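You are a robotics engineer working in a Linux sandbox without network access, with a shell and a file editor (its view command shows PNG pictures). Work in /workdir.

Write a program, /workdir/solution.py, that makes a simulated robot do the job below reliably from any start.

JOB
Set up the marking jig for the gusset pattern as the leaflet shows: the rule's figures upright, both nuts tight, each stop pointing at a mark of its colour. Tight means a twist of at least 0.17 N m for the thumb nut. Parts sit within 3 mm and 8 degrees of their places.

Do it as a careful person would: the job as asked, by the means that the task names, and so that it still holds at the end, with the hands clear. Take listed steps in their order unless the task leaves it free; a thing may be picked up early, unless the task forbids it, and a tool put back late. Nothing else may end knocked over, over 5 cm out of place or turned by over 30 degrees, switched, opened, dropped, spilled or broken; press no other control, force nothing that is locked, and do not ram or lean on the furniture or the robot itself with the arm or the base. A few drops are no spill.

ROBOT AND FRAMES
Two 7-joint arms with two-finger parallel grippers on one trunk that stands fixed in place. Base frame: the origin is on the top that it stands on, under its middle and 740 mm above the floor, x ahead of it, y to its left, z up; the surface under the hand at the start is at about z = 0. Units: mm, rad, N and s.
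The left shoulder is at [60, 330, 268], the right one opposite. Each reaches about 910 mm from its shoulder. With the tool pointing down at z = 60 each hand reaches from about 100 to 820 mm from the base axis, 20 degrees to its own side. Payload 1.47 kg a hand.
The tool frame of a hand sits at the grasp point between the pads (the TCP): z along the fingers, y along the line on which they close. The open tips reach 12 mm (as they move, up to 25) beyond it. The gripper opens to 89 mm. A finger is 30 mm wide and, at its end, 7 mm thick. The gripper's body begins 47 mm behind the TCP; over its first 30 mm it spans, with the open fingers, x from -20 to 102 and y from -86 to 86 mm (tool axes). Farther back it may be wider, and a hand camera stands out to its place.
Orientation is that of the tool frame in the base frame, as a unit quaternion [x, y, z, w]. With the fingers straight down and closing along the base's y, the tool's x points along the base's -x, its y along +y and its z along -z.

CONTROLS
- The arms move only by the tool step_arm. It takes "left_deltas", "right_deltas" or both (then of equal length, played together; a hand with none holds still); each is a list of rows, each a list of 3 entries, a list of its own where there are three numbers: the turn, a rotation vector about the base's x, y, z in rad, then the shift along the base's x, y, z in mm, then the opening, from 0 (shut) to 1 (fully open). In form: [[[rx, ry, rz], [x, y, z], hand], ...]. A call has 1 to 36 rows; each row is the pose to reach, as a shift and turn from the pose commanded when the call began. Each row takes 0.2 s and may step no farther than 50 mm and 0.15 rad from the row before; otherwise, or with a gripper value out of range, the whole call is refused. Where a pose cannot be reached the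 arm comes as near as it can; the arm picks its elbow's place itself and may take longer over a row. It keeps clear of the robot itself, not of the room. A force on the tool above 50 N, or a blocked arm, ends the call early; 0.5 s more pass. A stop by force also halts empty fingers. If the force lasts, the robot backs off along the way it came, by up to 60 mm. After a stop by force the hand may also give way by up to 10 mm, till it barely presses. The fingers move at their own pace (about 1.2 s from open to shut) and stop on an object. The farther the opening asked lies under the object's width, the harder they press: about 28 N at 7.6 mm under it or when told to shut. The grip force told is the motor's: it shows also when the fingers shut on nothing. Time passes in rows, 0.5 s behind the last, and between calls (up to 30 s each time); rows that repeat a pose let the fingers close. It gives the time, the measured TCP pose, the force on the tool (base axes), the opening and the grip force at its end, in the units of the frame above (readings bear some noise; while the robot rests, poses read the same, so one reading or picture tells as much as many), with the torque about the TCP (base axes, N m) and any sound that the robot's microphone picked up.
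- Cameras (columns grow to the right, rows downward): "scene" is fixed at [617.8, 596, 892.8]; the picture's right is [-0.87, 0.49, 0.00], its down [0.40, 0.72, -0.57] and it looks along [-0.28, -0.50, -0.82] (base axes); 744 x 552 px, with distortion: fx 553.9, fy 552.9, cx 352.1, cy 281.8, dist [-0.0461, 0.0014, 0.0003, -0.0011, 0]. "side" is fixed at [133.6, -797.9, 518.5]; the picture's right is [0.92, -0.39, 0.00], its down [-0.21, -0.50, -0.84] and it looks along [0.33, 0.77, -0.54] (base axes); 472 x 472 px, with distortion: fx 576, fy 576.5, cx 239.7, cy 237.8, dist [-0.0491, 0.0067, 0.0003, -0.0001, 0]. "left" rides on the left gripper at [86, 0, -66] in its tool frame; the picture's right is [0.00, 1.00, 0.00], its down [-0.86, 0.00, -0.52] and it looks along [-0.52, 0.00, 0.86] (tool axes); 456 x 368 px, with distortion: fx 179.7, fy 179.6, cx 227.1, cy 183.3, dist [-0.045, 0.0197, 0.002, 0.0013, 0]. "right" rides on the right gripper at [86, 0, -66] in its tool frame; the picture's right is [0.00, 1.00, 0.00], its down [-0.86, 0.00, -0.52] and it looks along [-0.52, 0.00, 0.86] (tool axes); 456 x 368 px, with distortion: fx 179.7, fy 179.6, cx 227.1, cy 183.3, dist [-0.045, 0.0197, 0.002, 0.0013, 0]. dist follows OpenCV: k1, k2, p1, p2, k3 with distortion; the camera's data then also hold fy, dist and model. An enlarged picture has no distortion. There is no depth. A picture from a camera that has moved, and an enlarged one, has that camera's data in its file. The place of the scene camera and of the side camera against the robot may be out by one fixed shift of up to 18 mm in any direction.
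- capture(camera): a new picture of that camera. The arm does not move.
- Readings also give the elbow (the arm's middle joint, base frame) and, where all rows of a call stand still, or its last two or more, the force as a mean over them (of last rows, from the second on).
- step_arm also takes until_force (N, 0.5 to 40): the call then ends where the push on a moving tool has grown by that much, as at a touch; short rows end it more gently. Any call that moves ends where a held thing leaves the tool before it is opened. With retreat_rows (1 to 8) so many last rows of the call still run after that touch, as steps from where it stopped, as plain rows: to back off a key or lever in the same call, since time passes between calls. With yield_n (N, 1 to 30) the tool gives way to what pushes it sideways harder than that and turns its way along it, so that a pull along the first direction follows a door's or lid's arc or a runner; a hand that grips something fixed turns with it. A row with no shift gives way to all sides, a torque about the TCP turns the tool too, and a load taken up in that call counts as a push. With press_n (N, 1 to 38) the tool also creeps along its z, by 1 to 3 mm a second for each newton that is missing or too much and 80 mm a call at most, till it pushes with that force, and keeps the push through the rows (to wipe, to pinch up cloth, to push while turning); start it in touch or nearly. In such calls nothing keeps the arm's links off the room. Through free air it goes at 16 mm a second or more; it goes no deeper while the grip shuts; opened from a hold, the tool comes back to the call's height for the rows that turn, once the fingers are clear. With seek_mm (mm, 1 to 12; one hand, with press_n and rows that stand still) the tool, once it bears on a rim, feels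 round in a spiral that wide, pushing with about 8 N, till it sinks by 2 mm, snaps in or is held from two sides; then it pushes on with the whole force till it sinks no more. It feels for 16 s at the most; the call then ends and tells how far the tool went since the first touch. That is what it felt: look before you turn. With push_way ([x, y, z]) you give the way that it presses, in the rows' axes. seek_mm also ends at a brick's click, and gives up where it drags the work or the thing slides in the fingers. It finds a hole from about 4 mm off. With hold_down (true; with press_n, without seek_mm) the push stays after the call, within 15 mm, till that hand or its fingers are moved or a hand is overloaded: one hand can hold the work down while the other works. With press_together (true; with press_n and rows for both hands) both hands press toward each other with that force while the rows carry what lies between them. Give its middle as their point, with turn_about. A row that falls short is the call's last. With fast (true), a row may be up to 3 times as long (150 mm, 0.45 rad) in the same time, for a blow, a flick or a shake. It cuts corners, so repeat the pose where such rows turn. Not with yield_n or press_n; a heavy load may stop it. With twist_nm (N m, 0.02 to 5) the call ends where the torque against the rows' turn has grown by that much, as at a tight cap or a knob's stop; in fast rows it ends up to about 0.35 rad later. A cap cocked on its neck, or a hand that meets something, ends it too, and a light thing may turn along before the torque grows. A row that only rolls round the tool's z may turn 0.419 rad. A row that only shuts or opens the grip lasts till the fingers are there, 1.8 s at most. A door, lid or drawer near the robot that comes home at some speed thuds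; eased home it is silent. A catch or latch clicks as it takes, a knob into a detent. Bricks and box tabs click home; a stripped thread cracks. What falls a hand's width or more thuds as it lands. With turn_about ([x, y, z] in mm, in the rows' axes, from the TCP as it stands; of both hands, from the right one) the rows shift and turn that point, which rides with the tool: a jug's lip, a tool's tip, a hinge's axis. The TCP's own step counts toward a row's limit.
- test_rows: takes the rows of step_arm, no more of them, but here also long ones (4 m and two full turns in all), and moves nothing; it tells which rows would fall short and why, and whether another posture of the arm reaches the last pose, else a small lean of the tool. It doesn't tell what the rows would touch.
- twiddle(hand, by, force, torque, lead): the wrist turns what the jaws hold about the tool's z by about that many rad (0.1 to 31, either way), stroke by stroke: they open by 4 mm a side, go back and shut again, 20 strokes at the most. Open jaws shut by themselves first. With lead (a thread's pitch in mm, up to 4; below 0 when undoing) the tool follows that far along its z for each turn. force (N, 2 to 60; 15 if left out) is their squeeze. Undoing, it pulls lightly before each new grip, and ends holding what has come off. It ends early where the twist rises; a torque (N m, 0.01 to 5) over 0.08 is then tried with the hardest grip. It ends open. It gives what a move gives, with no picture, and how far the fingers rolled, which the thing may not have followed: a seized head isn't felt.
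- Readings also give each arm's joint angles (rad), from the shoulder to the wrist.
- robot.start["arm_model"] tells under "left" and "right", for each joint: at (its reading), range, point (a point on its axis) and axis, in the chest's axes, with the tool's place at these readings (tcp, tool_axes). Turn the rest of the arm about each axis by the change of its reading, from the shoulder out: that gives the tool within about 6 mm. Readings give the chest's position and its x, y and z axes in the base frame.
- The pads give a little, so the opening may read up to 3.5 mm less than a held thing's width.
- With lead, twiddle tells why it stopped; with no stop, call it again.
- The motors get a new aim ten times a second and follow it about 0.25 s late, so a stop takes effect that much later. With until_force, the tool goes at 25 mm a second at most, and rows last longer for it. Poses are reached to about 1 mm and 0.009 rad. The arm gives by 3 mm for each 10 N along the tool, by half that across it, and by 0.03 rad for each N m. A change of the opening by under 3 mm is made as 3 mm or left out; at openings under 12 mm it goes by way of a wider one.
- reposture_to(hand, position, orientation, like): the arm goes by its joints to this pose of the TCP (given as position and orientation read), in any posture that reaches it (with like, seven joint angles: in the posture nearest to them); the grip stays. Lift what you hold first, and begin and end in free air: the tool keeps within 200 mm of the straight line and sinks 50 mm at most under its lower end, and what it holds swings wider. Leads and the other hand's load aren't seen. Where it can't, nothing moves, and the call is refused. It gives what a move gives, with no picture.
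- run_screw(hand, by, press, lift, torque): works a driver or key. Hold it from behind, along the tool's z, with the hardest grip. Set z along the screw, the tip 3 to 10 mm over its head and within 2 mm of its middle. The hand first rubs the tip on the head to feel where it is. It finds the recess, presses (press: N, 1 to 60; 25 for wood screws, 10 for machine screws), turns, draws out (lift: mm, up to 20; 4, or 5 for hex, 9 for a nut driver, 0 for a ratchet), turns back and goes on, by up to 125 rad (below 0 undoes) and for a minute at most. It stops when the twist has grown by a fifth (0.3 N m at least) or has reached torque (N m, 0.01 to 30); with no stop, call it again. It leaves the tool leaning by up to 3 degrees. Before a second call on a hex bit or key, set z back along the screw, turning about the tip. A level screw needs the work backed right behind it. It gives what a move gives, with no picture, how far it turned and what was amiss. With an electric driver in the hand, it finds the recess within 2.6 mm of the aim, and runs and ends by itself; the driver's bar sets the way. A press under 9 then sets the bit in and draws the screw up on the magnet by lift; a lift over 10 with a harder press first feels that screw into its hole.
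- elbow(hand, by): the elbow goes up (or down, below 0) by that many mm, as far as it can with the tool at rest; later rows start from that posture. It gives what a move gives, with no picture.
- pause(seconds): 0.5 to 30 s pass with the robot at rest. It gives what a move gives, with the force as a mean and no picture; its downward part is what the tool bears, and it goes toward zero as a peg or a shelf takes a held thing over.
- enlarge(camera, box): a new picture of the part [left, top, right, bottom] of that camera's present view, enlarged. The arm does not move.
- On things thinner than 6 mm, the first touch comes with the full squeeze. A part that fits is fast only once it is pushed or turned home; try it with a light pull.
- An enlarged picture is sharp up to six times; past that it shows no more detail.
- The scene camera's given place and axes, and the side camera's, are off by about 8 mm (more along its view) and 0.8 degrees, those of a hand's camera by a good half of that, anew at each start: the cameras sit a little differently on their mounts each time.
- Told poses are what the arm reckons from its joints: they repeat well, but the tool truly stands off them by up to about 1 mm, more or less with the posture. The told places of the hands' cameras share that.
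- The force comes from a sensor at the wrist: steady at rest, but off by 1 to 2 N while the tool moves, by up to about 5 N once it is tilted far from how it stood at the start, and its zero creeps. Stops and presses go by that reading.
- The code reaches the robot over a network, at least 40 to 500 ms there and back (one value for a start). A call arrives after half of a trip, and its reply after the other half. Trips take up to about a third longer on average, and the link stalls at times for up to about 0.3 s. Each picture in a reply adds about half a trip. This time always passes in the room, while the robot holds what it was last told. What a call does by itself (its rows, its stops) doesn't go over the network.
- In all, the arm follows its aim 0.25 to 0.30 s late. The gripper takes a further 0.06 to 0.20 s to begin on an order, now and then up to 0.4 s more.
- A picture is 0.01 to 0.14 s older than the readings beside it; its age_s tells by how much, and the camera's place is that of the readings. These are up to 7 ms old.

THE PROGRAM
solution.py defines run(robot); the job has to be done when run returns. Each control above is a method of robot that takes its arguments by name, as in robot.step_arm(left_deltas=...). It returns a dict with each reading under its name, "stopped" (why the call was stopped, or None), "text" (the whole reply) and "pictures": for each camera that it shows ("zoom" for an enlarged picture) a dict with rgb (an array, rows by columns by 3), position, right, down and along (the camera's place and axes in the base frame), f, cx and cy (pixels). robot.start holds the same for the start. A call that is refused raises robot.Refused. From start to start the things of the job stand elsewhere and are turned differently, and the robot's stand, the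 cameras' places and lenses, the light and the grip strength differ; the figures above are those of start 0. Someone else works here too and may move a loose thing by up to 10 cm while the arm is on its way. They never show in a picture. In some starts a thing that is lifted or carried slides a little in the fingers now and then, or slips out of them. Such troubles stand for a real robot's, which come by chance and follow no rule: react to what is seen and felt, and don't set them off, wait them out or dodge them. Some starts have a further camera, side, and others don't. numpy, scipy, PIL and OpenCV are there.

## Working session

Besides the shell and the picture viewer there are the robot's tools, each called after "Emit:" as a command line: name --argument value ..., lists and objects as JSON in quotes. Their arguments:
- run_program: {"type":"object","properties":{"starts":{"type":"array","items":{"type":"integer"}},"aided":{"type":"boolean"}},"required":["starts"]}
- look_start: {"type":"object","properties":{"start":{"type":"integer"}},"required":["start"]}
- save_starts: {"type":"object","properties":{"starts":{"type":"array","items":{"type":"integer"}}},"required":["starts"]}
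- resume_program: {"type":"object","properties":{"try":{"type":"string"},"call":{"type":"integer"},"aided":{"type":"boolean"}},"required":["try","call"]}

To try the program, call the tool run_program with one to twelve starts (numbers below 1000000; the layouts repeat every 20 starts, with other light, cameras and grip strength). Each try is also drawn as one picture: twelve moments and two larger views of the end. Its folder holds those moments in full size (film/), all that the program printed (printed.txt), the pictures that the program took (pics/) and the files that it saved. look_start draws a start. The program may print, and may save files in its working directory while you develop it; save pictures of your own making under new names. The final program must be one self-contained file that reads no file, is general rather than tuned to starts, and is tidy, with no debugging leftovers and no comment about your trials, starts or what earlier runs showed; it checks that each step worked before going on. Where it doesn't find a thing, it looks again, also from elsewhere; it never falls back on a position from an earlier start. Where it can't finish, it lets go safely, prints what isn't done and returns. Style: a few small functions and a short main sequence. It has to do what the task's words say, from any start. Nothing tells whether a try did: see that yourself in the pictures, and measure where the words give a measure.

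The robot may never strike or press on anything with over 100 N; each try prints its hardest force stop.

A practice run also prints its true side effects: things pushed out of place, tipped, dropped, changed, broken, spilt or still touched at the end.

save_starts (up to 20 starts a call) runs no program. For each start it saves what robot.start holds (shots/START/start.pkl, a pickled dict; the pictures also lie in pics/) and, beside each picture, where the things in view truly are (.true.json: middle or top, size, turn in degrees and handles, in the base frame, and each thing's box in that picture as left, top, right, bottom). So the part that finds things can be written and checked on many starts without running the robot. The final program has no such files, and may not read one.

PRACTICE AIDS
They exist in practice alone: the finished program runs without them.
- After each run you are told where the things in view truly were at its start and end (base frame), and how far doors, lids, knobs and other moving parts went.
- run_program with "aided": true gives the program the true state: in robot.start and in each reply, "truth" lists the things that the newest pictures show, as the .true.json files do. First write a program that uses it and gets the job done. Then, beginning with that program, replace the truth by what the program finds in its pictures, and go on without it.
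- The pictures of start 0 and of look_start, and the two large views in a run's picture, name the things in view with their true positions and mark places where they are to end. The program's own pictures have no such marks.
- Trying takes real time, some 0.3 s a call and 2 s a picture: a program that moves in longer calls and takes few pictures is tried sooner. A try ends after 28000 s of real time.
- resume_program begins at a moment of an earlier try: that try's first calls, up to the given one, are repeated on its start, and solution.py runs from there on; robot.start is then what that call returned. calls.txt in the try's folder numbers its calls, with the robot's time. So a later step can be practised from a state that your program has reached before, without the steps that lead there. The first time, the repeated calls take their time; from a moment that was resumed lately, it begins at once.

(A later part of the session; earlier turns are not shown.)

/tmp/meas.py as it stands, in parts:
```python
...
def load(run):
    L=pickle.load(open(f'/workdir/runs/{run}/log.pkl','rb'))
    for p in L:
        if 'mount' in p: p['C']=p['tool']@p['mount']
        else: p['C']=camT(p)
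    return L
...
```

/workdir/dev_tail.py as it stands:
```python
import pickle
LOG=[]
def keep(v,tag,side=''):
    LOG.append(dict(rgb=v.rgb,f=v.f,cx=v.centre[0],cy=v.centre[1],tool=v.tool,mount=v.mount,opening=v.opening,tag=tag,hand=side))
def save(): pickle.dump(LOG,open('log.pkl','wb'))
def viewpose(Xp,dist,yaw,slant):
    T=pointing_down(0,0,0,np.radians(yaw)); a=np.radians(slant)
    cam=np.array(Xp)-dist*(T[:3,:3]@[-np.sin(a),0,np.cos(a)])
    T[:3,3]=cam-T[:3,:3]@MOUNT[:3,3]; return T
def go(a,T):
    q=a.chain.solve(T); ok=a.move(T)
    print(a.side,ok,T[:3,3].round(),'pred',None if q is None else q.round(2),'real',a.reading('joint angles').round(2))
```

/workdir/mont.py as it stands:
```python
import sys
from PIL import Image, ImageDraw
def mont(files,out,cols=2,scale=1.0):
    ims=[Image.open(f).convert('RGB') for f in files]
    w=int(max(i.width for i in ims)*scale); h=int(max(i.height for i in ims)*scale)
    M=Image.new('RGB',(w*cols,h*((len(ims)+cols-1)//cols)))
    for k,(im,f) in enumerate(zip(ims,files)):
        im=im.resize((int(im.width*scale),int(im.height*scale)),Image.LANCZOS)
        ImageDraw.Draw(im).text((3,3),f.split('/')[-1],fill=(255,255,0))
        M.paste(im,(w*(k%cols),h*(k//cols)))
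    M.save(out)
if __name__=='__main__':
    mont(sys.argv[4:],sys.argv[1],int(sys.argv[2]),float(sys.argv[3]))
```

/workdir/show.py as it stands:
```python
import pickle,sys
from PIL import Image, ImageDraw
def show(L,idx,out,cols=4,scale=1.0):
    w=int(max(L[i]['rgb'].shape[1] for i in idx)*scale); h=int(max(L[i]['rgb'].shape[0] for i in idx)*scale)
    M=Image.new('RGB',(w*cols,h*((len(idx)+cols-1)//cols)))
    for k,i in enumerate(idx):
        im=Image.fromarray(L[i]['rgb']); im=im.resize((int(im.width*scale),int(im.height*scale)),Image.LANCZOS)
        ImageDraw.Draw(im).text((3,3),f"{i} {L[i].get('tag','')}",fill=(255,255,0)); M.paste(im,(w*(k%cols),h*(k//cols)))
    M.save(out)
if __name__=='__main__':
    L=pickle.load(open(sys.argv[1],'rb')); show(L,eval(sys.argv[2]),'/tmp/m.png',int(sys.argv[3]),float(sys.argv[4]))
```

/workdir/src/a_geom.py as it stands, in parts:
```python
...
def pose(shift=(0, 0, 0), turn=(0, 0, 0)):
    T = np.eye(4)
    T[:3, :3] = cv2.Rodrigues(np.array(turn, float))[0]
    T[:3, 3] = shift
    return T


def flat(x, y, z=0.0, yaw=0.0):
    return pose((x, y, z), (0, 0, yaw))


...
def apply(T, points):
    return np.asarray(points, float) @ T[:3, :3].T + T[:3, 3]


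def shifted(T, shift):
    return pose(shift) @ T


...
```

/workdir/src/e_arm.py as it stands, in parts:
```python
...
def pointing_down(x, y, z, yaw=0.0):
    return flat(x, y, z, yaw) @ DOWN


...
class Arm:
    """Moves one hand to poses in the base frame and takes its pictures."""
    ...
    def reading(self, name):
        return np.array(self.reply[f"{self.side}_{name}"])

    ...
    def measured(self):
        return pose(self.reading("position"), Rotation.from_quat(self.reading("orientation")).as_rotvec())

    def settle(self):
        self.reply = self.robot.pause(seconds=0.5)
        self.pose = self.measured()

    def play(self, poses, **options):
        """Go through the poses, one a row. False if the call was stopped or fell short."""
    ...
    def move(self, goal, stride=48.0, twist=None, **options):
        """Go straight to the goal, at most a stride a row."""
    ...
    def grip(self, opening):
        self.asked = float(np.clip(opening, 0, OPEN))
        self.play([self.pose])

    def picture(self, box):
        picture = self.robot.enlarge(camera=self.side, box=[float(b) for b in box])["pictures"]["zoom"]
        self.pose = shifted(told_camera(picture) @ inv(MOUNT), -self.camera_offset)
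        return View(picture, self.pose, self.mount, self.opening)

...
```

```bash
cd /workdir && cat > /tmp/leaf.py <<'E'
import cv2,numpy as np
im=cv2.imread('runs/003_start5/pics/009_zoom.png')
src=np.float32([[160,299],[487,53],[583,253],[271,511]])
S=3.5
dst=np.float32([[-190,72],[190,72],[190,-72],[-190,-72]])
d=np.c_[(dst[:,0]+200)*S,(82-dst[:,1])*S].astype('f4')
H=cv2.getPerspectiveTransform(src,d)
o=cv2.warpPerspective(im,H,(int(400*S),int(164*S)),flags=cv2.INTER_CUBIC)
o=np.clip(o*1.6,0,255).astype('u1')
def P(x,y): return (int((x+200)*S),int((82-y)*S))
for x,y in [(-168,23),(168,23),(-142,-23),(142,-35),(-85,-27),(108,-27),(172.2,-45),(0,8),(0,-46),(76,8),(-165,-40)]+[(25.4*k,52) for k in range(-5,6)]:
    cv2.drawMarker(o,P(x,y),(0,255,0),cv2.MARKER_CROSS,10,1)
cv2.imwrite('/tmp/m.png',o)
E
python3 /tmp/leaf.py; python3 mont.py /tmp/m2.png 3 0.7 runs/003_start5/pics/00[1-8]_zoom.png runs/003_start5/pics/011_zoom.png
```

```text
(no output)
```

View /tmp/m.png

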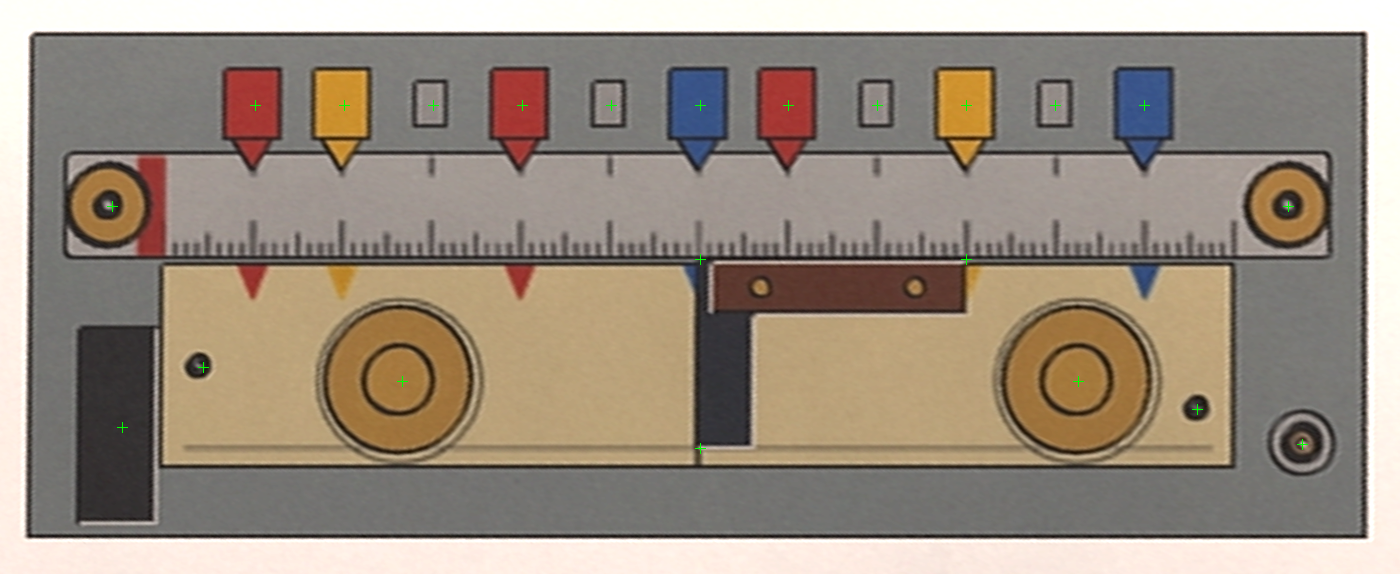

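View /tmp/m2.png

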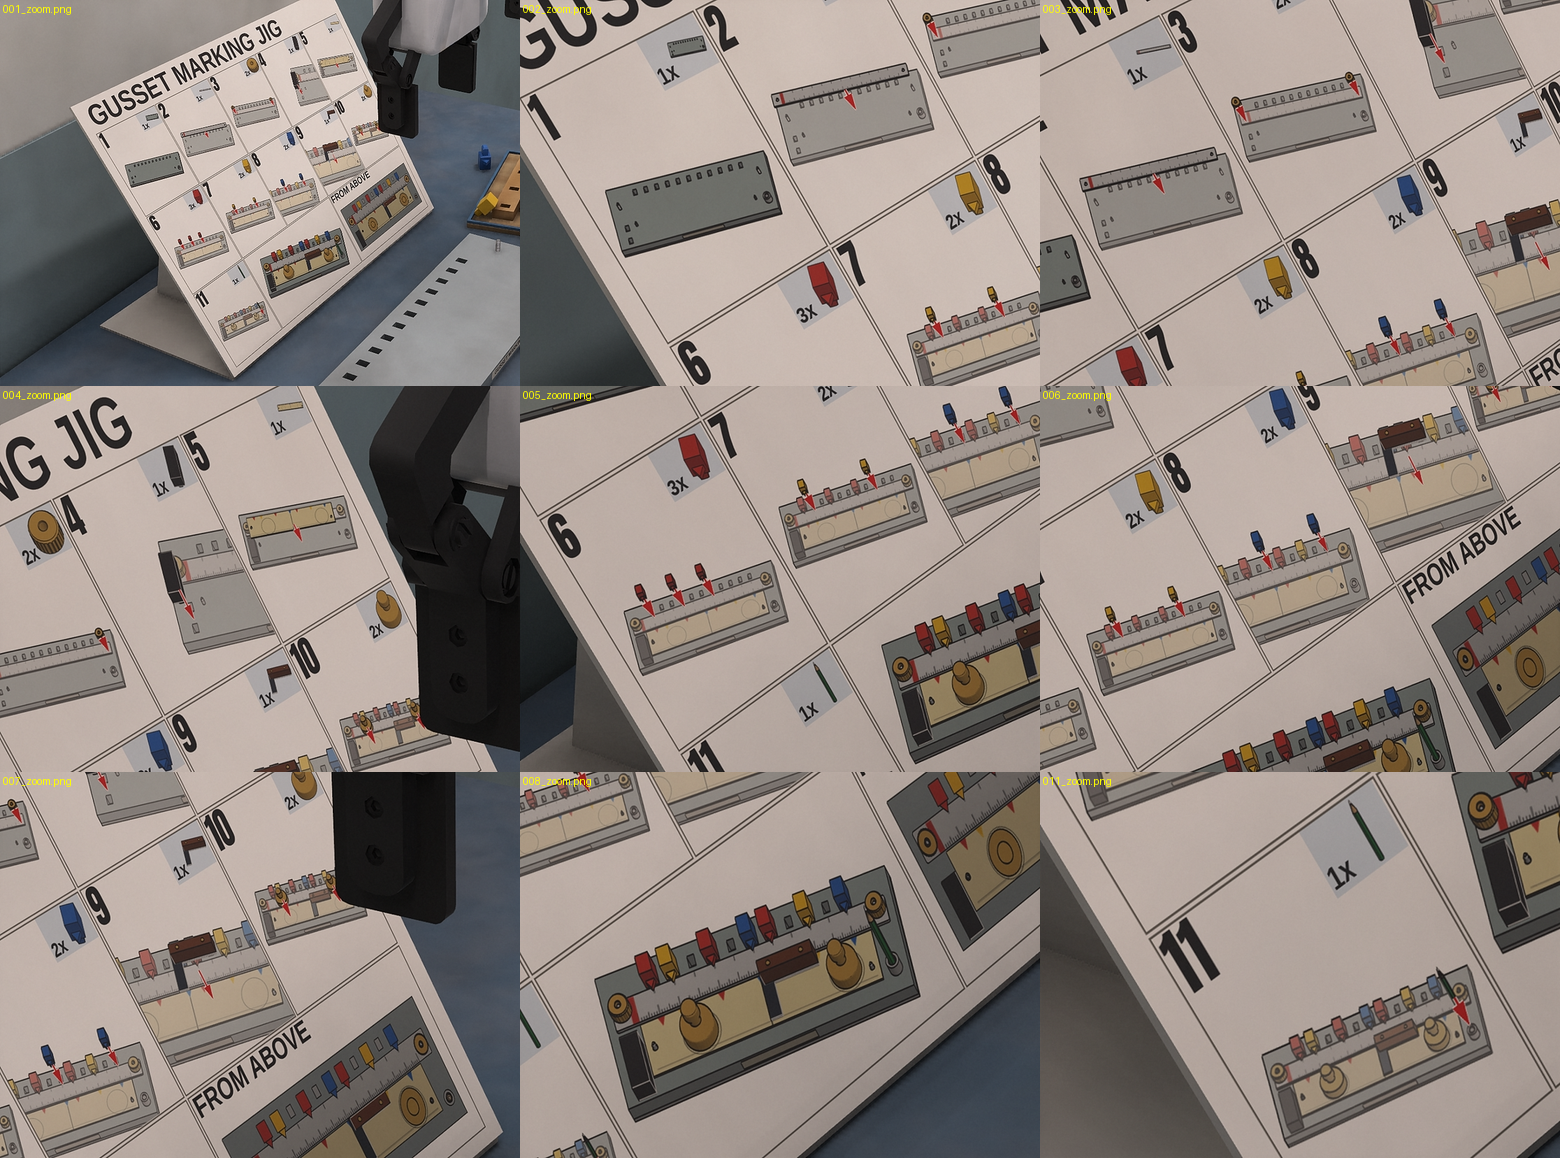

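```bash
cd /workdir
cat > /tmp/exp1.py <<'E'
def reach(w): return 12.4+np.sqrt(55**2-(35.465-(88.8-w)/2)**2)-42.04
def say(a,t): print(t,a.reply['stopped'],a.measured()[:3,3].round(1),'w',a.opening,'F',a.reading('contact_force'),'M',a.reading('moment'),'g',a.reading('gripper_force'),'t',a.reply['time_s'],[ (k,v) for k,v in a.reply.items() if 'sound' in k or 'heard' in k])
def shot(a,tag,box=(20,10,436,358)):
    v=a.picture(box); keep(v,tag,a.side)
def close(a,tag): shot(a,tag,(168,110,288,207))
R=np.radians
def run(robot):
    L=Arm(robot,'left'); Rr=Arm(robot,'right')
    Rr.move(pointing_down(230,-560,280,R(-90)))
    L.asked=44
    L.move(pointing_down(414,371,150,R(171)))
    L.move(pointing_down(414,371,43.6,R(171)),stride=25); say(L,'down'); shot(L,'rule pre')
    L.grip(28); say(L,'grip'); shot(L,'rule gripped')
    L.move(pointing_down(414,371,160,R(171)),stride=25); say(L,'up'); shot(L,'rule up')
    L.move(pointing_down(423,20,160,R(90))); say(L,'over')
    L.move(pointing_down(423,20,61,R(90)),stride=25); say(L,'hover'); shot(L,'rule hover')
    print(L.pose.round(4))
    L.move(pointing_down(423,20,45.5,R(90)),stride=2,until_force=4); say(L,'lower'); shot(L,'rule low')
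    L.grip(38); say(L,'open'); shot(L,'rule open')
    L.move(pointing_down(423,20,160,R(90))); shot(L,'rule done')
    # nut
    L.asked=40
    L.move(pointing_down(474,301,120,R(90)))
    L.move(pointing_down(474,301,43,R(90)),stride=25); say(L,'down'); close(L,'nut pre')
    L.grip(21); say(L,'grip'); close(L,'nut gripped')
    L.move(pointing_down(474,301,140,R(90))); close(L,'nut up')
    L.move(pointing_down(423,188,140,R(90)))
    L.move(pointing_down(423,188,69,R(90)),stride=25); close(L,'nut hover')
    L.move(pointing_down(423,188,50,R(90)),stride=1.5,until_force=4); say(L,'lower'); close(L,'nut low')
    for k in range(4):
        L.reply=robot.twiddle(hand='left',by=20,lead=1.0,torque=0.25); print(L.reply['text']); L.pose=L.measured(); close(L,'tw')
    L.asked=40
    L.move(pointing_down(423,188,140,R(90)));shot(L,'nut done')
    save()
E
cat src/a_geom.py src/c_view.py src/e_arm.py dev_tail.py /tmp/exp1.py > solution.py
```

```text
(no output)
```

Emit:
run_program --starts '[0]'

```text
start 0: the program ran to its end; ended at 245 s after 40 calls; force stops 0; side effects: none; picture: runs/007_start0/film.png
truly, at the start (base frame, mm): marking jig middle [400.0, 20.0, 18.0], turned -90.0 degrees; gusset pattern middle [425.0, 448.0, 22.0], turned -9.0 degrees; inch rule middle [414.0, 371.0, 23.0], turned -9.0 degrees; end fence middle [385.0, 315.0, 24.0], turned -99.0 degrees; short pencil middle [296.0, 328.0, 61.0], turned -99.0 degrees; try square middle [253.0, -263.0, 17.0], turned -127.0 degrees; brass weight middle [250.0, -348.0, 25.0], turned -103.0 degrees; brass weight middle [347.0, -285.0, 25.0], turned -66.0 degrees; red notch stop middle [413.0, -289.0, 25.0], turned -93.0 degrees; yellow notch stop middle [519.0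, -257.0, 23.0], turned -72.0 degrees; red notch stop middle [514.0, -400.0, 21.0], turned 177.0 degrees; blue notch stop middle [416.0, -239.0, 25.0], turned -93.0 degrees; red notch stop middle [489.0, -293.0, 25.0], turned -93.0 degrees; yellow notch stop middle [441.0, -369.0, 15.0], turned 145.0 degrees; blue notch stop middle [524.0, -343.0, 23.0], turned 143.0 degrees; thumb nut middle [474.0, 301.0, 20.0], turned -99.0 degrees
truly, at the end (base frame, mm): marking jig middle [400.0, 20.0, 18.0], turned -90.0 degrees; gusset pattern middle [425.0, 448.0, 22.0], turned -9.0 degrees; inch rule middle [423.0, 21.0, 22.0], turned -90.0 degrees; end fence middle [385.0, 315.0, 24.0], turned -99.0 degrees; short pencil middle [296.0, 328.0, 61.0], turned -99.0 degrees; try square middle [253.0, -263.0, 17.0], turned -127.0 degrees; brass weight middle [250.0, -348.0, 25.0], turned -103.0 degrees; brass weight middle [347.0, -285.0, 25.0], turned -66.0 degrees; red notch stop middle [413.0, -289.0, 25.0], turned -93.0 degrees; yellow notch stop middle [519.0, -257.0, 23.0], turned -72.0 degrees; red notch stop middle [514.0, -400.0, 21.0], turned 177.0 degrees; blue notch stop middle [416.0, -239.0, 25.0], turned -93.0 degrees; red notch stop middle [489.0, -293.0, 25.0], turned -93.0 degrees; yellow notch stop middle [441.0, -369.0, 15.0], turned 145.0 degrees; blue notch stop middle [524.0, -343.0, 23.0], turned 143.0 degrees; thumb nut middle [423.0, 188.0, 30.0], turned -133.0 degrees
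0.3, 0.0, 0.0]
left_mean force: [-0.33, -0.05, 0.04]
left_moment: [-0.01, -0.05, 0.0]
left_width: 35.6
left_gripper_force: 0.1
left_joint angles: [0.047, 0.089, 0.321, 2.524, -0.065, 0.546, -2.735]
left_elbow: [134.8, 309.9, 554.9]
right_position: [229.8, -560.2, 280.0]
right_orientation: [0.706, 0.708, -0.001, 0.001]
right_contact_force: [0.1, 0.2, 0.0]
right_mean force: [0.06, 0.26, -0.05]
right_moment: [-0.04, 0.03, 0.01]
right_width: 88.8
right_gripper_force: 0.0
right_joint angles: [0.351, -1.157, -0.777, 2.405, -0.709, 1.712, -1.717]
right_elbow: [-165.0, -451.9, 419.9]
chest position: [0.1, 0.1, 268.1]
chest axes: [[1.0, 0.0, 0.0], [0.0, 1.0, 0.0], [0.0, 0.0, 1.0]]
fingers rolled: 15.882
strokes: 6
time_s: 202.5
left_position: [423.3, 188.0, 50.0]
left_orientation: [0.885, -0.465, -0.01, -0.003]
left_contact_force: [0.0, -0.1, 0.0]
left_mean force: [-0.08, 0.01, 0.0]
left_moment: [0.01, -0.01, 0.01]
left_width: 35.6
left_gripper_force: 0.0
left_joint angles: [0.173, 0.093, 0.199, 2.522, -0.051, 0.546, -0.553]
left_elbow: [135.0, 306.1, 555.1]
right_position: [229.8, -560.2, 280.0]
right_orientation: [0.706, 0.708, -0.001, 0.001]
right_contact_force: [0.2, 0.3, 0.1]
right_mean force: [0.14, 0.25, 0.04]
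right_moment: [-0.05, 0.04, 0.02]
right_width: 88.8
right_gripper_force: 0.0
right_joint angles: [0.351, -1.157, -0.777, 2.405, -0.707, 1.712, -1.717]
right_elbow: [-165.1, -451.2, 420.1]
chest position: [0.1, 0.1, 268.1]
chest axes: [[1.0, 0.0, 0.0], [0.0, 1.0, 0.0], [0.0, 0.0, 1.0]]
fingers rolled: 4.712
strokes: 4
stopped: the twist at the wrist rose to the torque asked for
time_s: 241.3
left_position: [423.6, 187.1, 48.6]
left_orientation: [0.851, -0.525, -0.008, -0.003]
left_contact_force: [0.0, 0.1, 0.0]
left_mean force: [-0.11, 0.14, 0.17]
left_moment: [-0.04, 0.0, 0.0]
left_width: 36.4
left_gripper_force: 0.0
left_joint angles: [0.162, 0.098, 0.209, 2.522, -0.056, 0.539, -0.684]
left_elbow: [136.9, 306.2, 555.1]
right_position: [229.8, -560.2, 280.0]
right_orientation: [0.706, 0.708, -0.001, 0.001]
right_contact_force: [0.2, 0.3, 0.2]
right_mean force: [0.21, 0.38, 0.22]
right_moment: [-0.05, 0.04, 0.01]
right_width: 88.8
right_gripper_force: 0.1
right_joint angles: [0.351, -1.157, -0.775, 2.405, -0.707, 1.712, -1.717]
right_elbow: [-165.1, -451.2, 420.1]
chest position: [0.1, 0.1, 268.1]
chest axes: [[1.0, 0.0, 0.0], [0.0, 1.0, 0.0], [0.0, 0.0, 1.0]]
fingers rolled: 2.147
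strokes: 5
stopped: the twist at the wrist rose to the torque asked for
```

```bash
cd /workdir && grep -v -E '^(right_|chest|left_(elbow|joint|orient|mean))' runs/007_start0/printed.txt; python3 show.py runs/007_start0/log.pkl "range(17)" 5 0.75
```

```text
down None [414.2 371.1  43.3] w 43.6 F [ 0.  -0.1  0.1] M [0.01 0.02 0.01] g 0.0 t 9.8 []
grip None [414.1 371.1  43.5] w 30.0 F [0.  0.  0.1] M [-0.02 -0.08 -0.01] g 18.3 t 12.0 []
up None [412.5 370.8 160.1] w 30.0 F [ 0.1 -0.2 -1.1] M [0.01 0.02 0.  ] g 18.2 t 14.3 []
over None [423.2  19.6 159. ] w 30.0 F [-0.1  0.  -0.6] M [-0.02 -0.02  0.  ] g 18.0 t 17.9 []
hover None [423.5  20.4  60.8] w 30.0 F [ 0.   0.  -0.6] M [-0.01 -0.01  0.01] g 17.7 t 19.5 []
[[ 3.000000e-03 -1.000000e+00 -6.500000e-03  4.235156e+02]
 [-1.000000e+00 -3.000000e-03 -3.400000e-03  2.029450e+01]
 [ 3.400000e-03  6.500000e-03 -1.000000e+00  6.073170e+01]
 [ 0.000000e+00  0.000000e+00  0.000000e+00  1.000000e+00]]
lower None [423.4  20.2  45.6] w 30.0 F [0.  0.  0.1] M [-0.02 -0.04  0.  ] g 18.6 t 22.5 []
open None [423.4  20.2  45.5] w 38.4 F [-0.2  0.1  0.2] M [-0.02 -0.02  0.01] g 0.0 t 24.2 []
down None [474.3 300.3  42.5] w 38.4 F [0.1 0.  0.2] M [-0.02  0.02  0.  ] g 0.1 t 31.4 []
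grip None [474.2 300.3  42.4] w 23.6 F [-0.1  0.   0.4] M [-0.02  0.01  0.  ] g 18.3 t 33.5 []
lower None [423.  188.   58.6] w 23.6 F [ 0.1 -0.3  0.3] M [0.01 0.   0.02] g 15.8 t 44.9 []
time_s: 106.0
left_position: [423.3, 187.8, 54.4]
left_contact_force: [-0.1, 0.0, 0.1]
left_moment: [0.0, -0.03, 0.0]
left_width: 35.6
left_gripper_force: 0.1
fingers rolled: 17.104
strokes: 6
time_s: 166.8
left_position: [423.6, 187.7, 51.8]
left_contact_force: [-0.3, 0.0, 0.0]
left_moment: [-0.01, -0.05, 0.0]
left_width: 35.6
left_gripper_force: 0.1
fingers rolled: 15.882
strokes: 6
time_s: 202.5
left_position: [423.3, 188.0, 50.0]
left_contact_force: [0.0, -0.1, 0.0]
left_moment: [0.01, -0.01, 0.01]
left_width: 35.6
left_gripper_force: 0.0
fingers rolled: 4.712
strokes: 4
stopped: the twist at the wrist rose to the torque asked for
time_s: 241.3
left_position: [423.6, 187.1, 48.6]
left_contact_force: [0.0, 0.1, 0.0]
left_moment: [-0.04, 0.0, 0.0]
left_width: 36.4
left_gripper_force: 0.0
fingers rolled: 2.147
strokes: 5
stopped: the twist at the wrist rose to the torque asked for
```

View /tmp/m.png

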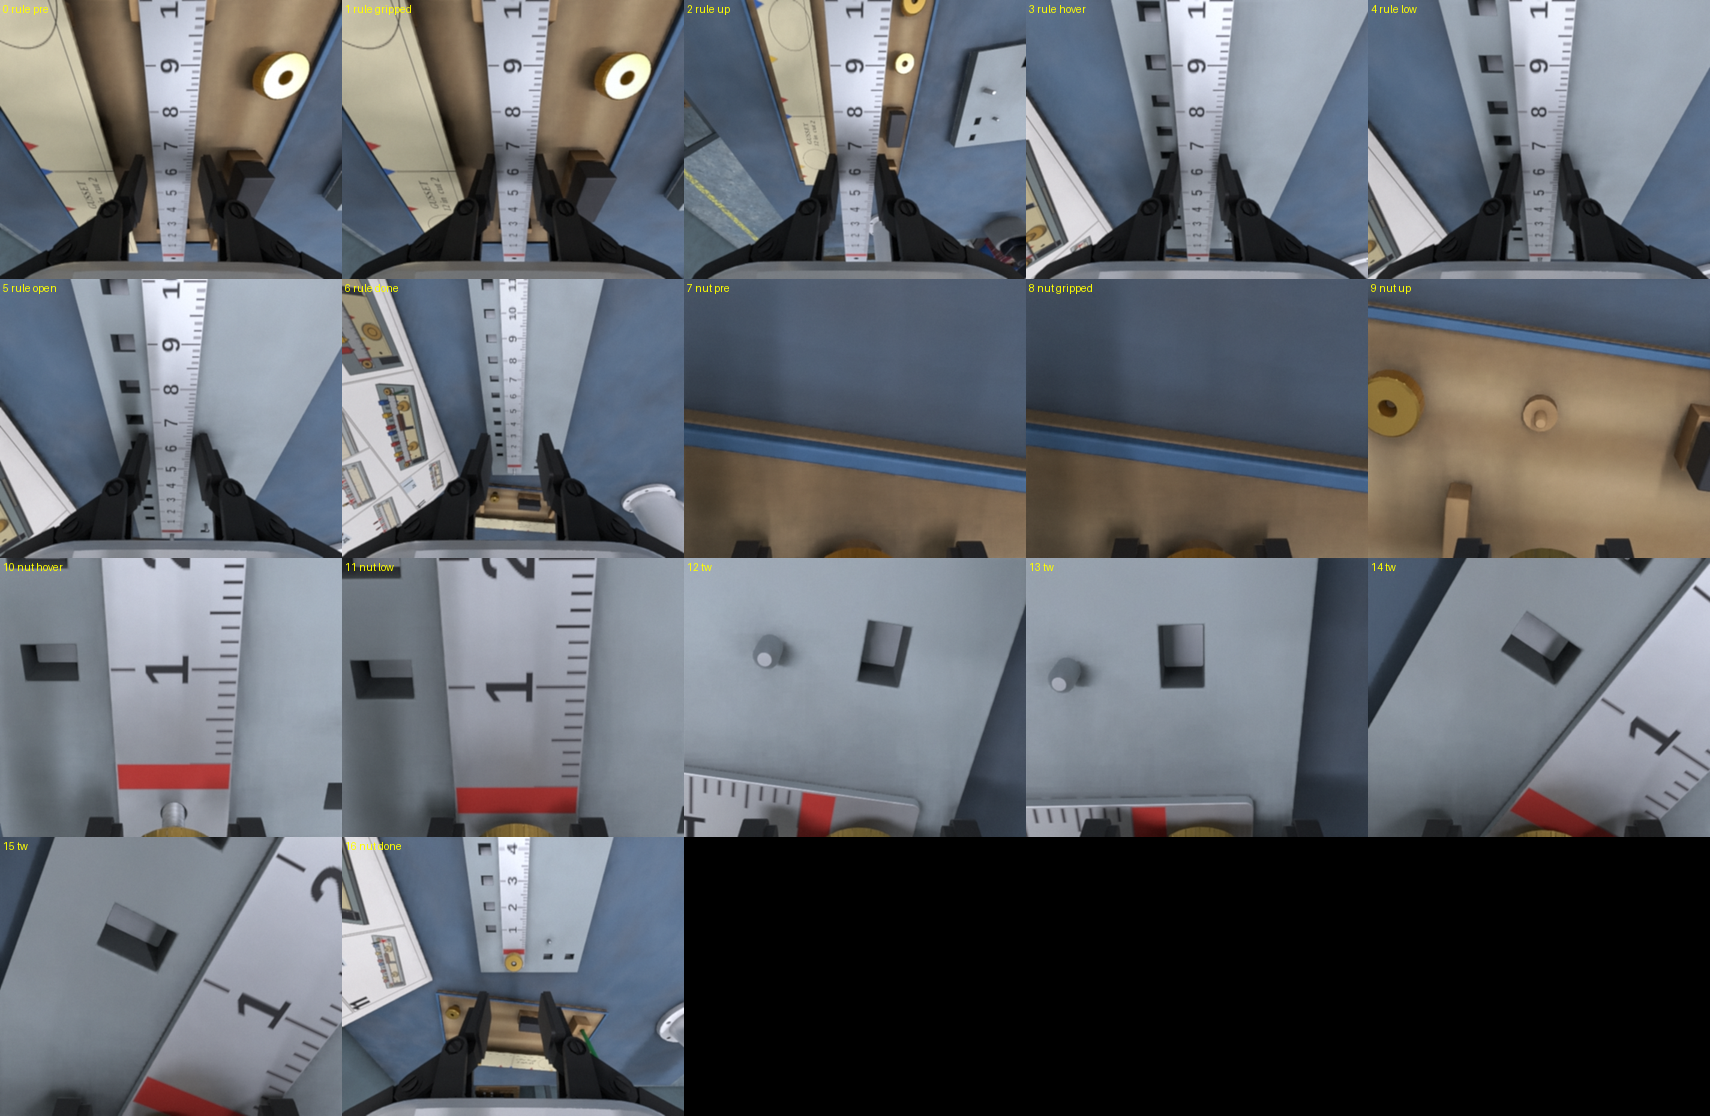

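```bash
cd /workdir
tail -5 runs/007_start0/calls.txt | cut -c1-200
cat > /tmp/common.py <<'E'
def reach(w): return 12.4+np.sqrt(55**2-(35.465-(88.8-w)/2)**2)-42.04
def say(a,t): print(t,a.reply['stopped'],a.measured()[:3,3].round(1),'w',a.opening,'F',a.reading('contact_force'),'M',a.reading('moment'),'g',a.reading('gripper_force'),'t',a.reply['time_s'],[l for l in a.reply['text'].split('\n') if not l.startswith(('left_','right_','chest','time','stopped'))])
def shot(a,tag,box=(20,10,436,358)):
    v=a.picture(box); keep(v,tag,a.side)
def close(a,tag): shot(a,tag,(168,170,288,267))
R=np.radians
E
cat > /tmp/exp2.py <<'E'
def truth(robot,name):
    r=robot.capture(camera='scene')
    return [(t['centre'],t['yaw'],t['tilt']) for t in r['truth'] if name in t['name']]
def run(robot):
    print(list(robot.start.keys()), list(robot.start['pictures'].keys()))
    if 'arm_model' not in robot.start or 'left' not in robot.start['pictures']:
        s=pickle.load(open('/workdir/shots/0/start.pkl','rb'))
        robot.start.update(robot.pause(seconds=0.5)); robot.start['arm_model']=s['arm_model']
        robot.start['pictures']={h:robot.capture(camera=h)['pictures'][h] for h in ('left','right')}
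    L=Arm(robot,'left'); Rr=Arm(robot,'right')
    L.asked=36
    L.move(pointing_down(423,188,52.5,R(90)),stride=25); say(L,'down'); print(truth(robot,'nut'))
    L.grip(0); say(L,'grip'); L.settle(); say(L,'rest')
    T0=L.pose
    for k in range(1,9):
        L.play([T0@flat(0,0,0,0.012*k)]*3); say(L,'turn%d'%k)
        if abs(L.reading('moment')[2])>0.3: break
    print(truth(robot,'nut'))
    L.grip(36); L.move(pointing_down(423,188,140,R(90))); print(truth(robot,'nut'))
    # fence: centre (385,315) yaw -99, body z 21..39
    L.asked=36
    L.move(pointing_down(385,315,140,R(171)))
    L.move(pointing_down(385,315,27+25.3,R(171)),stride=25); close(L,'fence pre')
    L.grip(0); say(L,'fence grip'); close(L,'fence grip')
    L.move(pointing_down(385,315,75,R(171)),stride=3); say(L,'fence out')
    L.move(pointing_down(385,315,150,R(171))); close(L,'fence up')
    L.move(pointing_down(360,185,150,R(180)))
    L.move(pointing_down(360,185,67,R(180)),stride=25); close(L,'fence hover')
    L.move(pointing_down(360,185,48,R(180)),stride=1.5,until_force=5); say(L,'fence lower'); close(L,'fence low')
    for f in (5,10,20,30):
        L.play([L.pose]*6,press_n=f); say(L,'press%d'%f); L.pose=L.measured()
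    L.move(shifted(L.pose,(0,0,6)),stride=1); say(L,'relax')
    L.grip(36); L.move(pointing_down(360,185,150,R(180))); print(truth(robot,'fence')); shot(L,'fence done')
    # pattern
    L.asked=70
    L.move(pointing_down(425,448,150,R(171)))
    L.move(pointing_down(425,448,18.7+reach(58),R(171)),stride=25); shot(L,'pat pre')
    L.grip(56.5); say(L,'pat grip'); shot(L,'pat grip')
    L.move(pointing_down(425,448,160,R(171)),stride=25); say(L,'up'); shot(L,'pat up')
    L.move(pointing_down(377,20,160,R(90)))
    L.move(pointing_down(377,20,52,R(90)),stride=25); say(L,'hover'); shot(L,'pat hover')
    L.move(pointing_down(377,20,42,R(90)),stride=1.5,until_force=3); say(L,'lower'); shot(L,'pat low')
    L.grip(64); say(L,'open'); shot(L,'pat open')
    L.move(pointing_down(377,20,160,R(90))); shot(L,'pat done'); print(truth(robot,'pattern'))
    L.move(pointing_down(230,560,280,R(90)))
    # red stop in rack: truth centre (413,-289) yaw -93
    o=np.array([413,-289,25.])-apply(flat(0,0,0,R(-93)),(0,-4.5,4))
    Rr.asked=34
    Rr.move(pointing_down(o[0],o[1],150,R(-93)))
    Rr.move(pointing_down(o[0],o[1],21+10.5+25.5,R(-93)),stride=25); close(Rr,'stop pre')
    Rr.grip(0); say(Rr,'stop grip'); close(Rr,'stop grip')
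    Rr.move(pointing_down(o[0],o[1],75,R(-93)),stride=3); say(Rr,'stop out')
    Rr.move(pointing_down(o[0],o[1],150,R(-93))); close(Rr,'stop up')
    Rr.move(pointing_down(452,-5.4,150,R(-90)))
    Rr.move(pointing_down(452,-5.4,71,R(-90)),stride=25); close(Rr,'stop hover')
    Rr.move(pointing_down(452,-5.4,52,R(-90)),stride=1.5,until_force=5); say(Rr,'stop lower'); close(Rr,'stop low')
    for f in (5,10,20,30):
        Rr.play([Rr.pose]*6,press_n=f); say(Rr,'press%d'%f); Rr.pose=Rr.measured()
    close(Rr,'pressed')
    T0=Rr.pose
    for k in range(1,7):
        Rr.play([shifted(T0,(0,0,k*.7))]*3); say(Rr,'pull')
    Rr.play([Rr.pose]*6,press_n=10); say(Rr,'press'); Rr.pose=Rr.measured(); T0=Rr.pose
    print(truth(robot,'jig'))
    for k in range(1,6):
        Rr.play([shifted(T0,(k*.8,0,0))]*3); say(Rr,'side')
    print(truth(robot,'jig'))
    Rr.play([T0]); Rr.grip(34); Rr.move(pointing_down(452,-5.4,150,R(-90))); close(Rr,'stop done')
    save()
E
cat src/a_geom.py src/c_view.py src/e_arm.py dev_tail.py /tmp/common.py /tmp/exp2.py > solution.py
```

```text
36 202.9 s enlarge
37 241.3 s twiddle
38 241.7 s enlarge
39 244.3 s step_arm
40 244.6 s enlarge
```

Emit:
resume_program --try "007_start0" --call 39 --aided true

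```text
start 0: the program ran to its end; ended at 387 s after 101 calls; force stops 0; side effects: none; picture: runs/008_start0/film.png
truly, at the start (base frame, mm): marking jig middle [400.0, 20.0, 18.0], turned -90.0 degrees; gusset pattern middle [425.0, 448.0, 22.0], turned -9.0 degrees; inch rule middle [414.0, 371.0, 23.0], turned -9.0 degrees; end fence middle [385.0, 315.0, 24.0], turned -99.0 degrees; short pencil middle [296.0, 328.0, 61.0], turned -99.0 degrees; try square middle [253.0, -263.0, 17.0], turned -127.0 degrees; brass weight middle [250.0, -348.0, 25.0], turned -103.0 degrees; brass weight middle [347.0, -285.0, 25.0], turned -66.0 degrees; red notch stop middle [413.0, -289.0, 25.0], turned -93.0 degrees; yellow notch stop middle [519.0, -257.0, 23.0], turned -72.0 degrees; red notch stop middle [514.0, -400.0, 21.0], turned 177.0 degrees; blue notch stop middle [416.0, -239.0, 25.0], turned -93.0 degrees; red notch stop middle [489.0, -293.0, 25.0], turned -93.0 degrees; yellow notch stop middle [441.0, -369.0, 15.0], turned 145.0 degrees; blue notch stop middle [524.0, -343.0, 23.0], turned 143.0 degrees; thumb nut middle [474.0, 301.0, 20.0], turned -99.0 degrees
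truly, at the end (base frame, mm): marking jig middle [400.0, 20.0, 18.0], turned -90.0 degrees; gusset pattern middle [377.0, 20.0, 21.0], turned -90.0 degrees; inch rule middle [423.0, 21.0, 22.0], turned -90.0 degrees; end fence middle [360.0, 185.0, 23.0], turned -90.0 degrees; short pencil middle [296.0, 328.0, 61.0], turned -99.0 degrees; try square middle [253.0, -263.0, 17.0], turned -127.0 degrees; brass weight middle [250.0, -348.0, 25.0], turned -103.0 degrees; brass weight middle [347.0, -285.0, 25.0], turned -66.0 degrees; red notch stop middle [448.0, -5.0, 24.0], turned -90.0 degrees; yellow notch stop middle [519.0, -257.0, 23.0], turned -72.0 degrees; red notch stop middle [514.0, -400.0, 21.0], turned 177.0 degrees; blue notch stop middle [416.0, -239.0, 25.0], turned -93.0 degrees; red notch stop middle [489.0, -293.0, 25.0], turned -93.0 degrees; yellow notch stop middle [441.0, -369.0, 15.0], turned 146.0 degrees; blue notch stop middle [524.0, -343.0, 23.0], turned 143.0 degrees; thumb nut middle [423.0, 188.0, 30.0], turned -133.0 degrees
turn about the tool's z of: [4.712, -2.793]"]
press10 None [452.2  -4.7  55.9] w 20.0 F [-3.1 -1.2 10.1] M [-0.16  0.09  0.03] g 27.7 t 355.9 ["right joints allow a turn about the tool's z of: [4.712, -2.793]"]
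press20 None [452.3  -4.6  55.9] w 20.0 F [-7.2 -4.1 19.3] M [-0.25  0.18  0.02] g 28.3 t 357.9 ["right joints allow a turn about the tool's z of: [4.712, -2.793]"]
press30 None [452.2  -4.4  55.1] w 20.0 F [-11.5  -7.6  29.8] M [-0.25  0.36  0.02] g 27.7 t 360.0 ["right joints allow a turn about the tool's z of: [4.712, -2.793]"]
pull None [452.2  -4.3  55.1] w 20.0 F [-10.6  -6.9  27.8] M [-0.23  0.32  0.01] g 28.5 t 361.9 ["right joints allow a turn about the tool's z of: [4.712, -2.793]"]
pull None [452.2  -4.2  55. ] w 20.0 F [-10.5  -6.7  27.6] M [-0.23  0.33 -0.01] g 26.9 t 363.3 ["right joints allow a turn about the tool's z of: [4.712, -2.793]"]
pull None [452.2  -4.2  55. ] w 20.0 F [-9.5 -6.2 25.4] M [-0.21  0.28  0.  ] g 27.9 t 364.8 ["right joints allow a turn about the tool's z of: [4.712, -2.793]"]
pull None [452.2  -4.1  55. ] w 20.0 F [-9.  -5.7 23.5] M [-0.22  0.21  0.03] g 27.9 t 366.3 ["right joints allow a turn about the tool's z of: [4.712, -2.793]"]
pull None [452.2  -4.   55. ] w 20.0 F [-8.8 -5.5 23.3] M [-0.25  0.21  0.07] g 27.7 t 367.7 ["right joints allow a turn about the tool's z of: [4.712, -2.793]"]
pull None [452.2  -4.   55. ] w 20.0 F [-7.7 -5.1 21.5] M [-0.14  0.34  0.01] g 28.2 t 370.6 []
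press None [452.2  -4.   55. ] w 20.0 F [-3.  -1.4 10.2] M [-0.08  0.16  0.03] g 28.0 t 372.6 ["right joints allow a turn about the tool's z of: [4.712, -2.793]"]
[([400.0, 20.0, 18.0], -90.0, 0)]
side None [452.2  -4.   55. ] w 20.0 F [-5.  -1.3 11.2] M [-0.11  0.13  0.02] g 27.9 t 374.5 ["right joints allow a turn about the tool's z of: [4.712, -2.793]"]
side None [452.2  -4.   55. ] w 20.0 F [-4.1 -1.  10.5] M [-0.06  0.12  0.  ] g 28.0 t 376.0 ["right joints allow a turn about the tool's z of: [4.712, -2.793]"]
side None [452.3  -4.   55. ] w 20.0 F [-7.3 -2.6 12.5] M [-0.07  0.19 -0.01] g 26.9 t 377.5 ["right joints allow a turn about the tool's z of: [4.712, -2.793]"]
side None [452.4  -4.   55. ] w 20.0 F [-8.7 -2.2 12.9] M [-0.08  0.22 -0.03] g 28.3 t 378.9 ["right joints allow a turn about the tool's z of: [4.712, -2.793]"]
side None [452.6  -3.9  55.1] w 20.0 F [-11.1  -3.7  14.3] M [-0.08  0.31 -0.05] g 28.2 t 380.4 ["right joints allow a turn about the tool's z of: [4.712, -2.793]"]
[([400.0, 20.0, 18.0], -90.0, 0)]
```

```bash
cd /workdir; sed -e 's/\["[a-z]* joints allow.*//' runs/008_start0/printed.txt | head -48 | cut -c1-260; python3 show.py runs/008_start0/log.pkl "range(20)" 5 0.75
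```

```text
['stopped', 'text', 'time_s', 'left_position', 'left_orientation', 'left_contact_force', 'left_moment', 'left_width', 'left_gripper_force', 'left_joint angles', 'left_elbow', 'right_position', 'right_orientation', 'right_contact_force', 'right_moment', 'right_
down None [423.2 188.   51.7] w 36.4 F [0.  0.  0.2] M [-0.02  0.01  0.01] g 0.0 t 248.3 
[([423.0, 188.0, 30.0], -133.0, 0)]
grip None [422.9 188.2  52.3] w 24.0 F [1.  0.1 0. ] M [ 0.   -0.15  0.05] g 28.0 t 250.5 
rest None [422.9 188.2  52.3] w 24.0 F [0.7 0.7 1.2] M [-0.09  0.09  0.  ] g 28.1 t 251.8 []
turn1 None [422.9 188.3  52.3] w 24.0 F [0.7 0.3 0.2] M [-0.04  0.01  0.14] g 27.6 t 253.3 
turn2 None [422.9 188.3  52.3] w 24.0 F [0.1 0.5 0.4] M [-0.07  0.02  0.12] g 27.6 t 254.8 
turn3 None [422.9 188.3  52.2] w 24.0 F [0.2 0.1 0.1] M [-0.03 -0.07  0.1 ] g 28.2 t 256.3 
turn4 None [422.9 188.4  52.2] w 24.0 F [-0.1  0.2  0.3] M [-0.04 -0.03  0.13] g 27.9 t 257.8 
turn5 None [422.9 188.4  52.2] w 24.0 F [0.  0.4 0.4] M [-0.06  0.08  0.1 ] g 28.0 t 259.3 
turn6 None [422.9 188.4  52.2] w 23.6 F [ 0.  -0.1  0.2] M [-0.02 -0.02  0.07] g 28.1 t 260.8 
turn7 None [422.9 188.5  52.2] w 23.6 F [-0.1  0.2  0.3] M [-0.01 -0.04  0.05] g 27.8 t 262.3 
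turn8 None [422.9 188.5  52.2] w 23.6 F [-0.2  0.2  0.4] M [-0.01  0.03  0.1 ] g 27.6 t 263.8 
[([423.0, 188.0, 30.0], -133.0, 0)]
[([423.0, 188.0, 30.0], -133.0, 0)]
fence grip None [385.3 314.8  52.1] w 22.0 F [0.  0.2 0. ] M [-0.05 -0.04  0.02] g 28.3 t 274.5 
fence out None [385.  314.8  74.1] w 22.0 F [-0.1  0.  -0.7] M [-0.02 -0.02  0.  ] g 27.8 t 277.4 
fence lower None [360.4 184.7  51.1] w 22.0 F [0.  0.3 0.5] M [-0.04  0.02  0.01] g 28.4 t 287.6 []
press5 None [360.6 184.6  51. ] w 22.0 F [-0.6  0.4  3. ] M [0.02 0.1  0.03] g 27.7 t 290.2 
press10 None [360.6 184.6  50.9] w 22.0 F [-5.7  2.  11.8] M [ 0.07 -0.17  0.08] g 28.1 t 292.3 
press20 None [360.6 184.6  50.9] w 22.0 F [-7.8  3.  18.3] M [0.1  0.24 0.  ] g 28.1 t 294.5 
press30 None [361.4 184.4  48.9] w 22.0 F [-10.7   5.   28.7] M [0.07 0.17 0.07] g 27.9 t 296.6 
relax None [361.3 184.5  48.8] w 22.0 F [0.2 0.7 5.3] M [0.03 0.1  0.06] g 27.6 t 300.0 []
[([360.0, 185.0, 23.0], -90.0, 0)]
pat grip None [425.  448.   39.9] w 58.0 F [-0.1  0.5  0.2] M [-0.1  -0.05  0.02] g 17.5 t 310.6 
up None [424.7 447.6 160.6] w 58.0 F [-0.1 -0.1 -0.7] M [-0.02 -0.02  0.01] g 17.6 t 312.9 
hover None [376.8  19.7  51.5] w 58.0 F [ 0.   0.2 -0.2] M [-0.04  0.02  0.02] g 17.5 t 318.2 
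lower None [377.4  20.1  45.2] w 58.0 F [0.  0.  0.2] M [ 0.    0.   -0.05] g 17.2 t 322.2 []
open None [377.4  20.   45.1] w 64.0 F [0.  0.  0.3] M [0. 0. 0.] g 0.0 t 323.9 
[([377.0, 20.0, 21.0], -90.0, 0)]
stop grip None [ 417.3 -288.8   56.9] w 20.0 F [0.2 0.5 0.7] M [-0.06  0.05  0.01] g 27.8 t 336.4 
stop out None [ 417.3 -289.2   75.4] w 20.0 F [0.3 0.7 0.1] M [-0.11  0.06  0.01] g 27.6 t 338.9 
stop lower None [452.2  -4.8  55.9] w 20.0 F [0.4 0.6 0.6] M [-0.08  0.07  0.02] g 27.6 t 351.3 []
press5 None [452.2  -4.8  55.9] w 20.0 F [-1.6 -0.7  4.9] M [-0.12  0.09  0.01] g 27.7 t 353.9 
press10 None [452.2  -4.7  55.9] w 20.0 F [-3.1 -1.2 10.1] M [-0.16  0.09  0.03] g 27.7 t 355.9 
press20 None [452.3  -4.6  55.9] w 20.0 F [-7.2 -4.1 19.3] M [-0.25  0.18  0.02] g 28.3 t 357.9 
press30 None [452.2  -4.4  55.1] w 20.0 F [-11.5  -7.6  29.8] M [-0.25  0.36  0.02] g 27.7 t 360.0 
pull None [452.2  -4.3  55.1] w 20.0 F [-10.6  -6.9  27.8] M [-0.23  0.32  0.01] g 28.5 t 361.9 
pull None [452.2  -4.2  55. ] w 20.0 F [-10.5  -6.7  27.6] M [-0.23  0.33 -0.01] g 26.9 t 363.3 
pull None [452.2  -4.2  55. ] w 20.0 F [-9.5 -6.2 25.4] M [-0.21  0.28  0.  ] g 27.9 t 364.8 
pull None [452.2  -4.1  55. ] w 20.0 F [-9.  -5.7 23.5] M [-0.22  0.21  0.03] g 27.9 t 366.3 
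pull None [452.2  -4.   55. ] w 20.0 F [-8.8 -5.5 23.3] M [-0.25  0.21  0.07] g 27.7 t 367.7 
pull None [452.2  -4.   55. ] w 20.0 F [-7.7 -5.1 21.5] M [-0.14  0.34  0.01] g 28.2 t 370.6 []
press None [452.2  -4.   55. ] w 20.0 F [-3.  -1.4 10.2] M [-0.08  0.16  0.03] g 28.0 t 372.6 
[([400.0, 20.0, 18.0], -90.0, 0)]
side None [452.2  -4.   55. ] w 20.0 F [-5.  -1.3 11.2] M [-0.11  0.13  0.02] g 27.9 t 374.5 
side None [452.2  -4.   55. ] w 20.0 F [-4.1 -1.  10.5] M [-0.06  0.12  0.  ] g 28.0 t 376.0 
side None [452.3  -4.   55. ] w 20.0 F [-7.3 -2.6 12.5] M [-0.07  0.19 -0.01] g 26.9 t 377.5 
```

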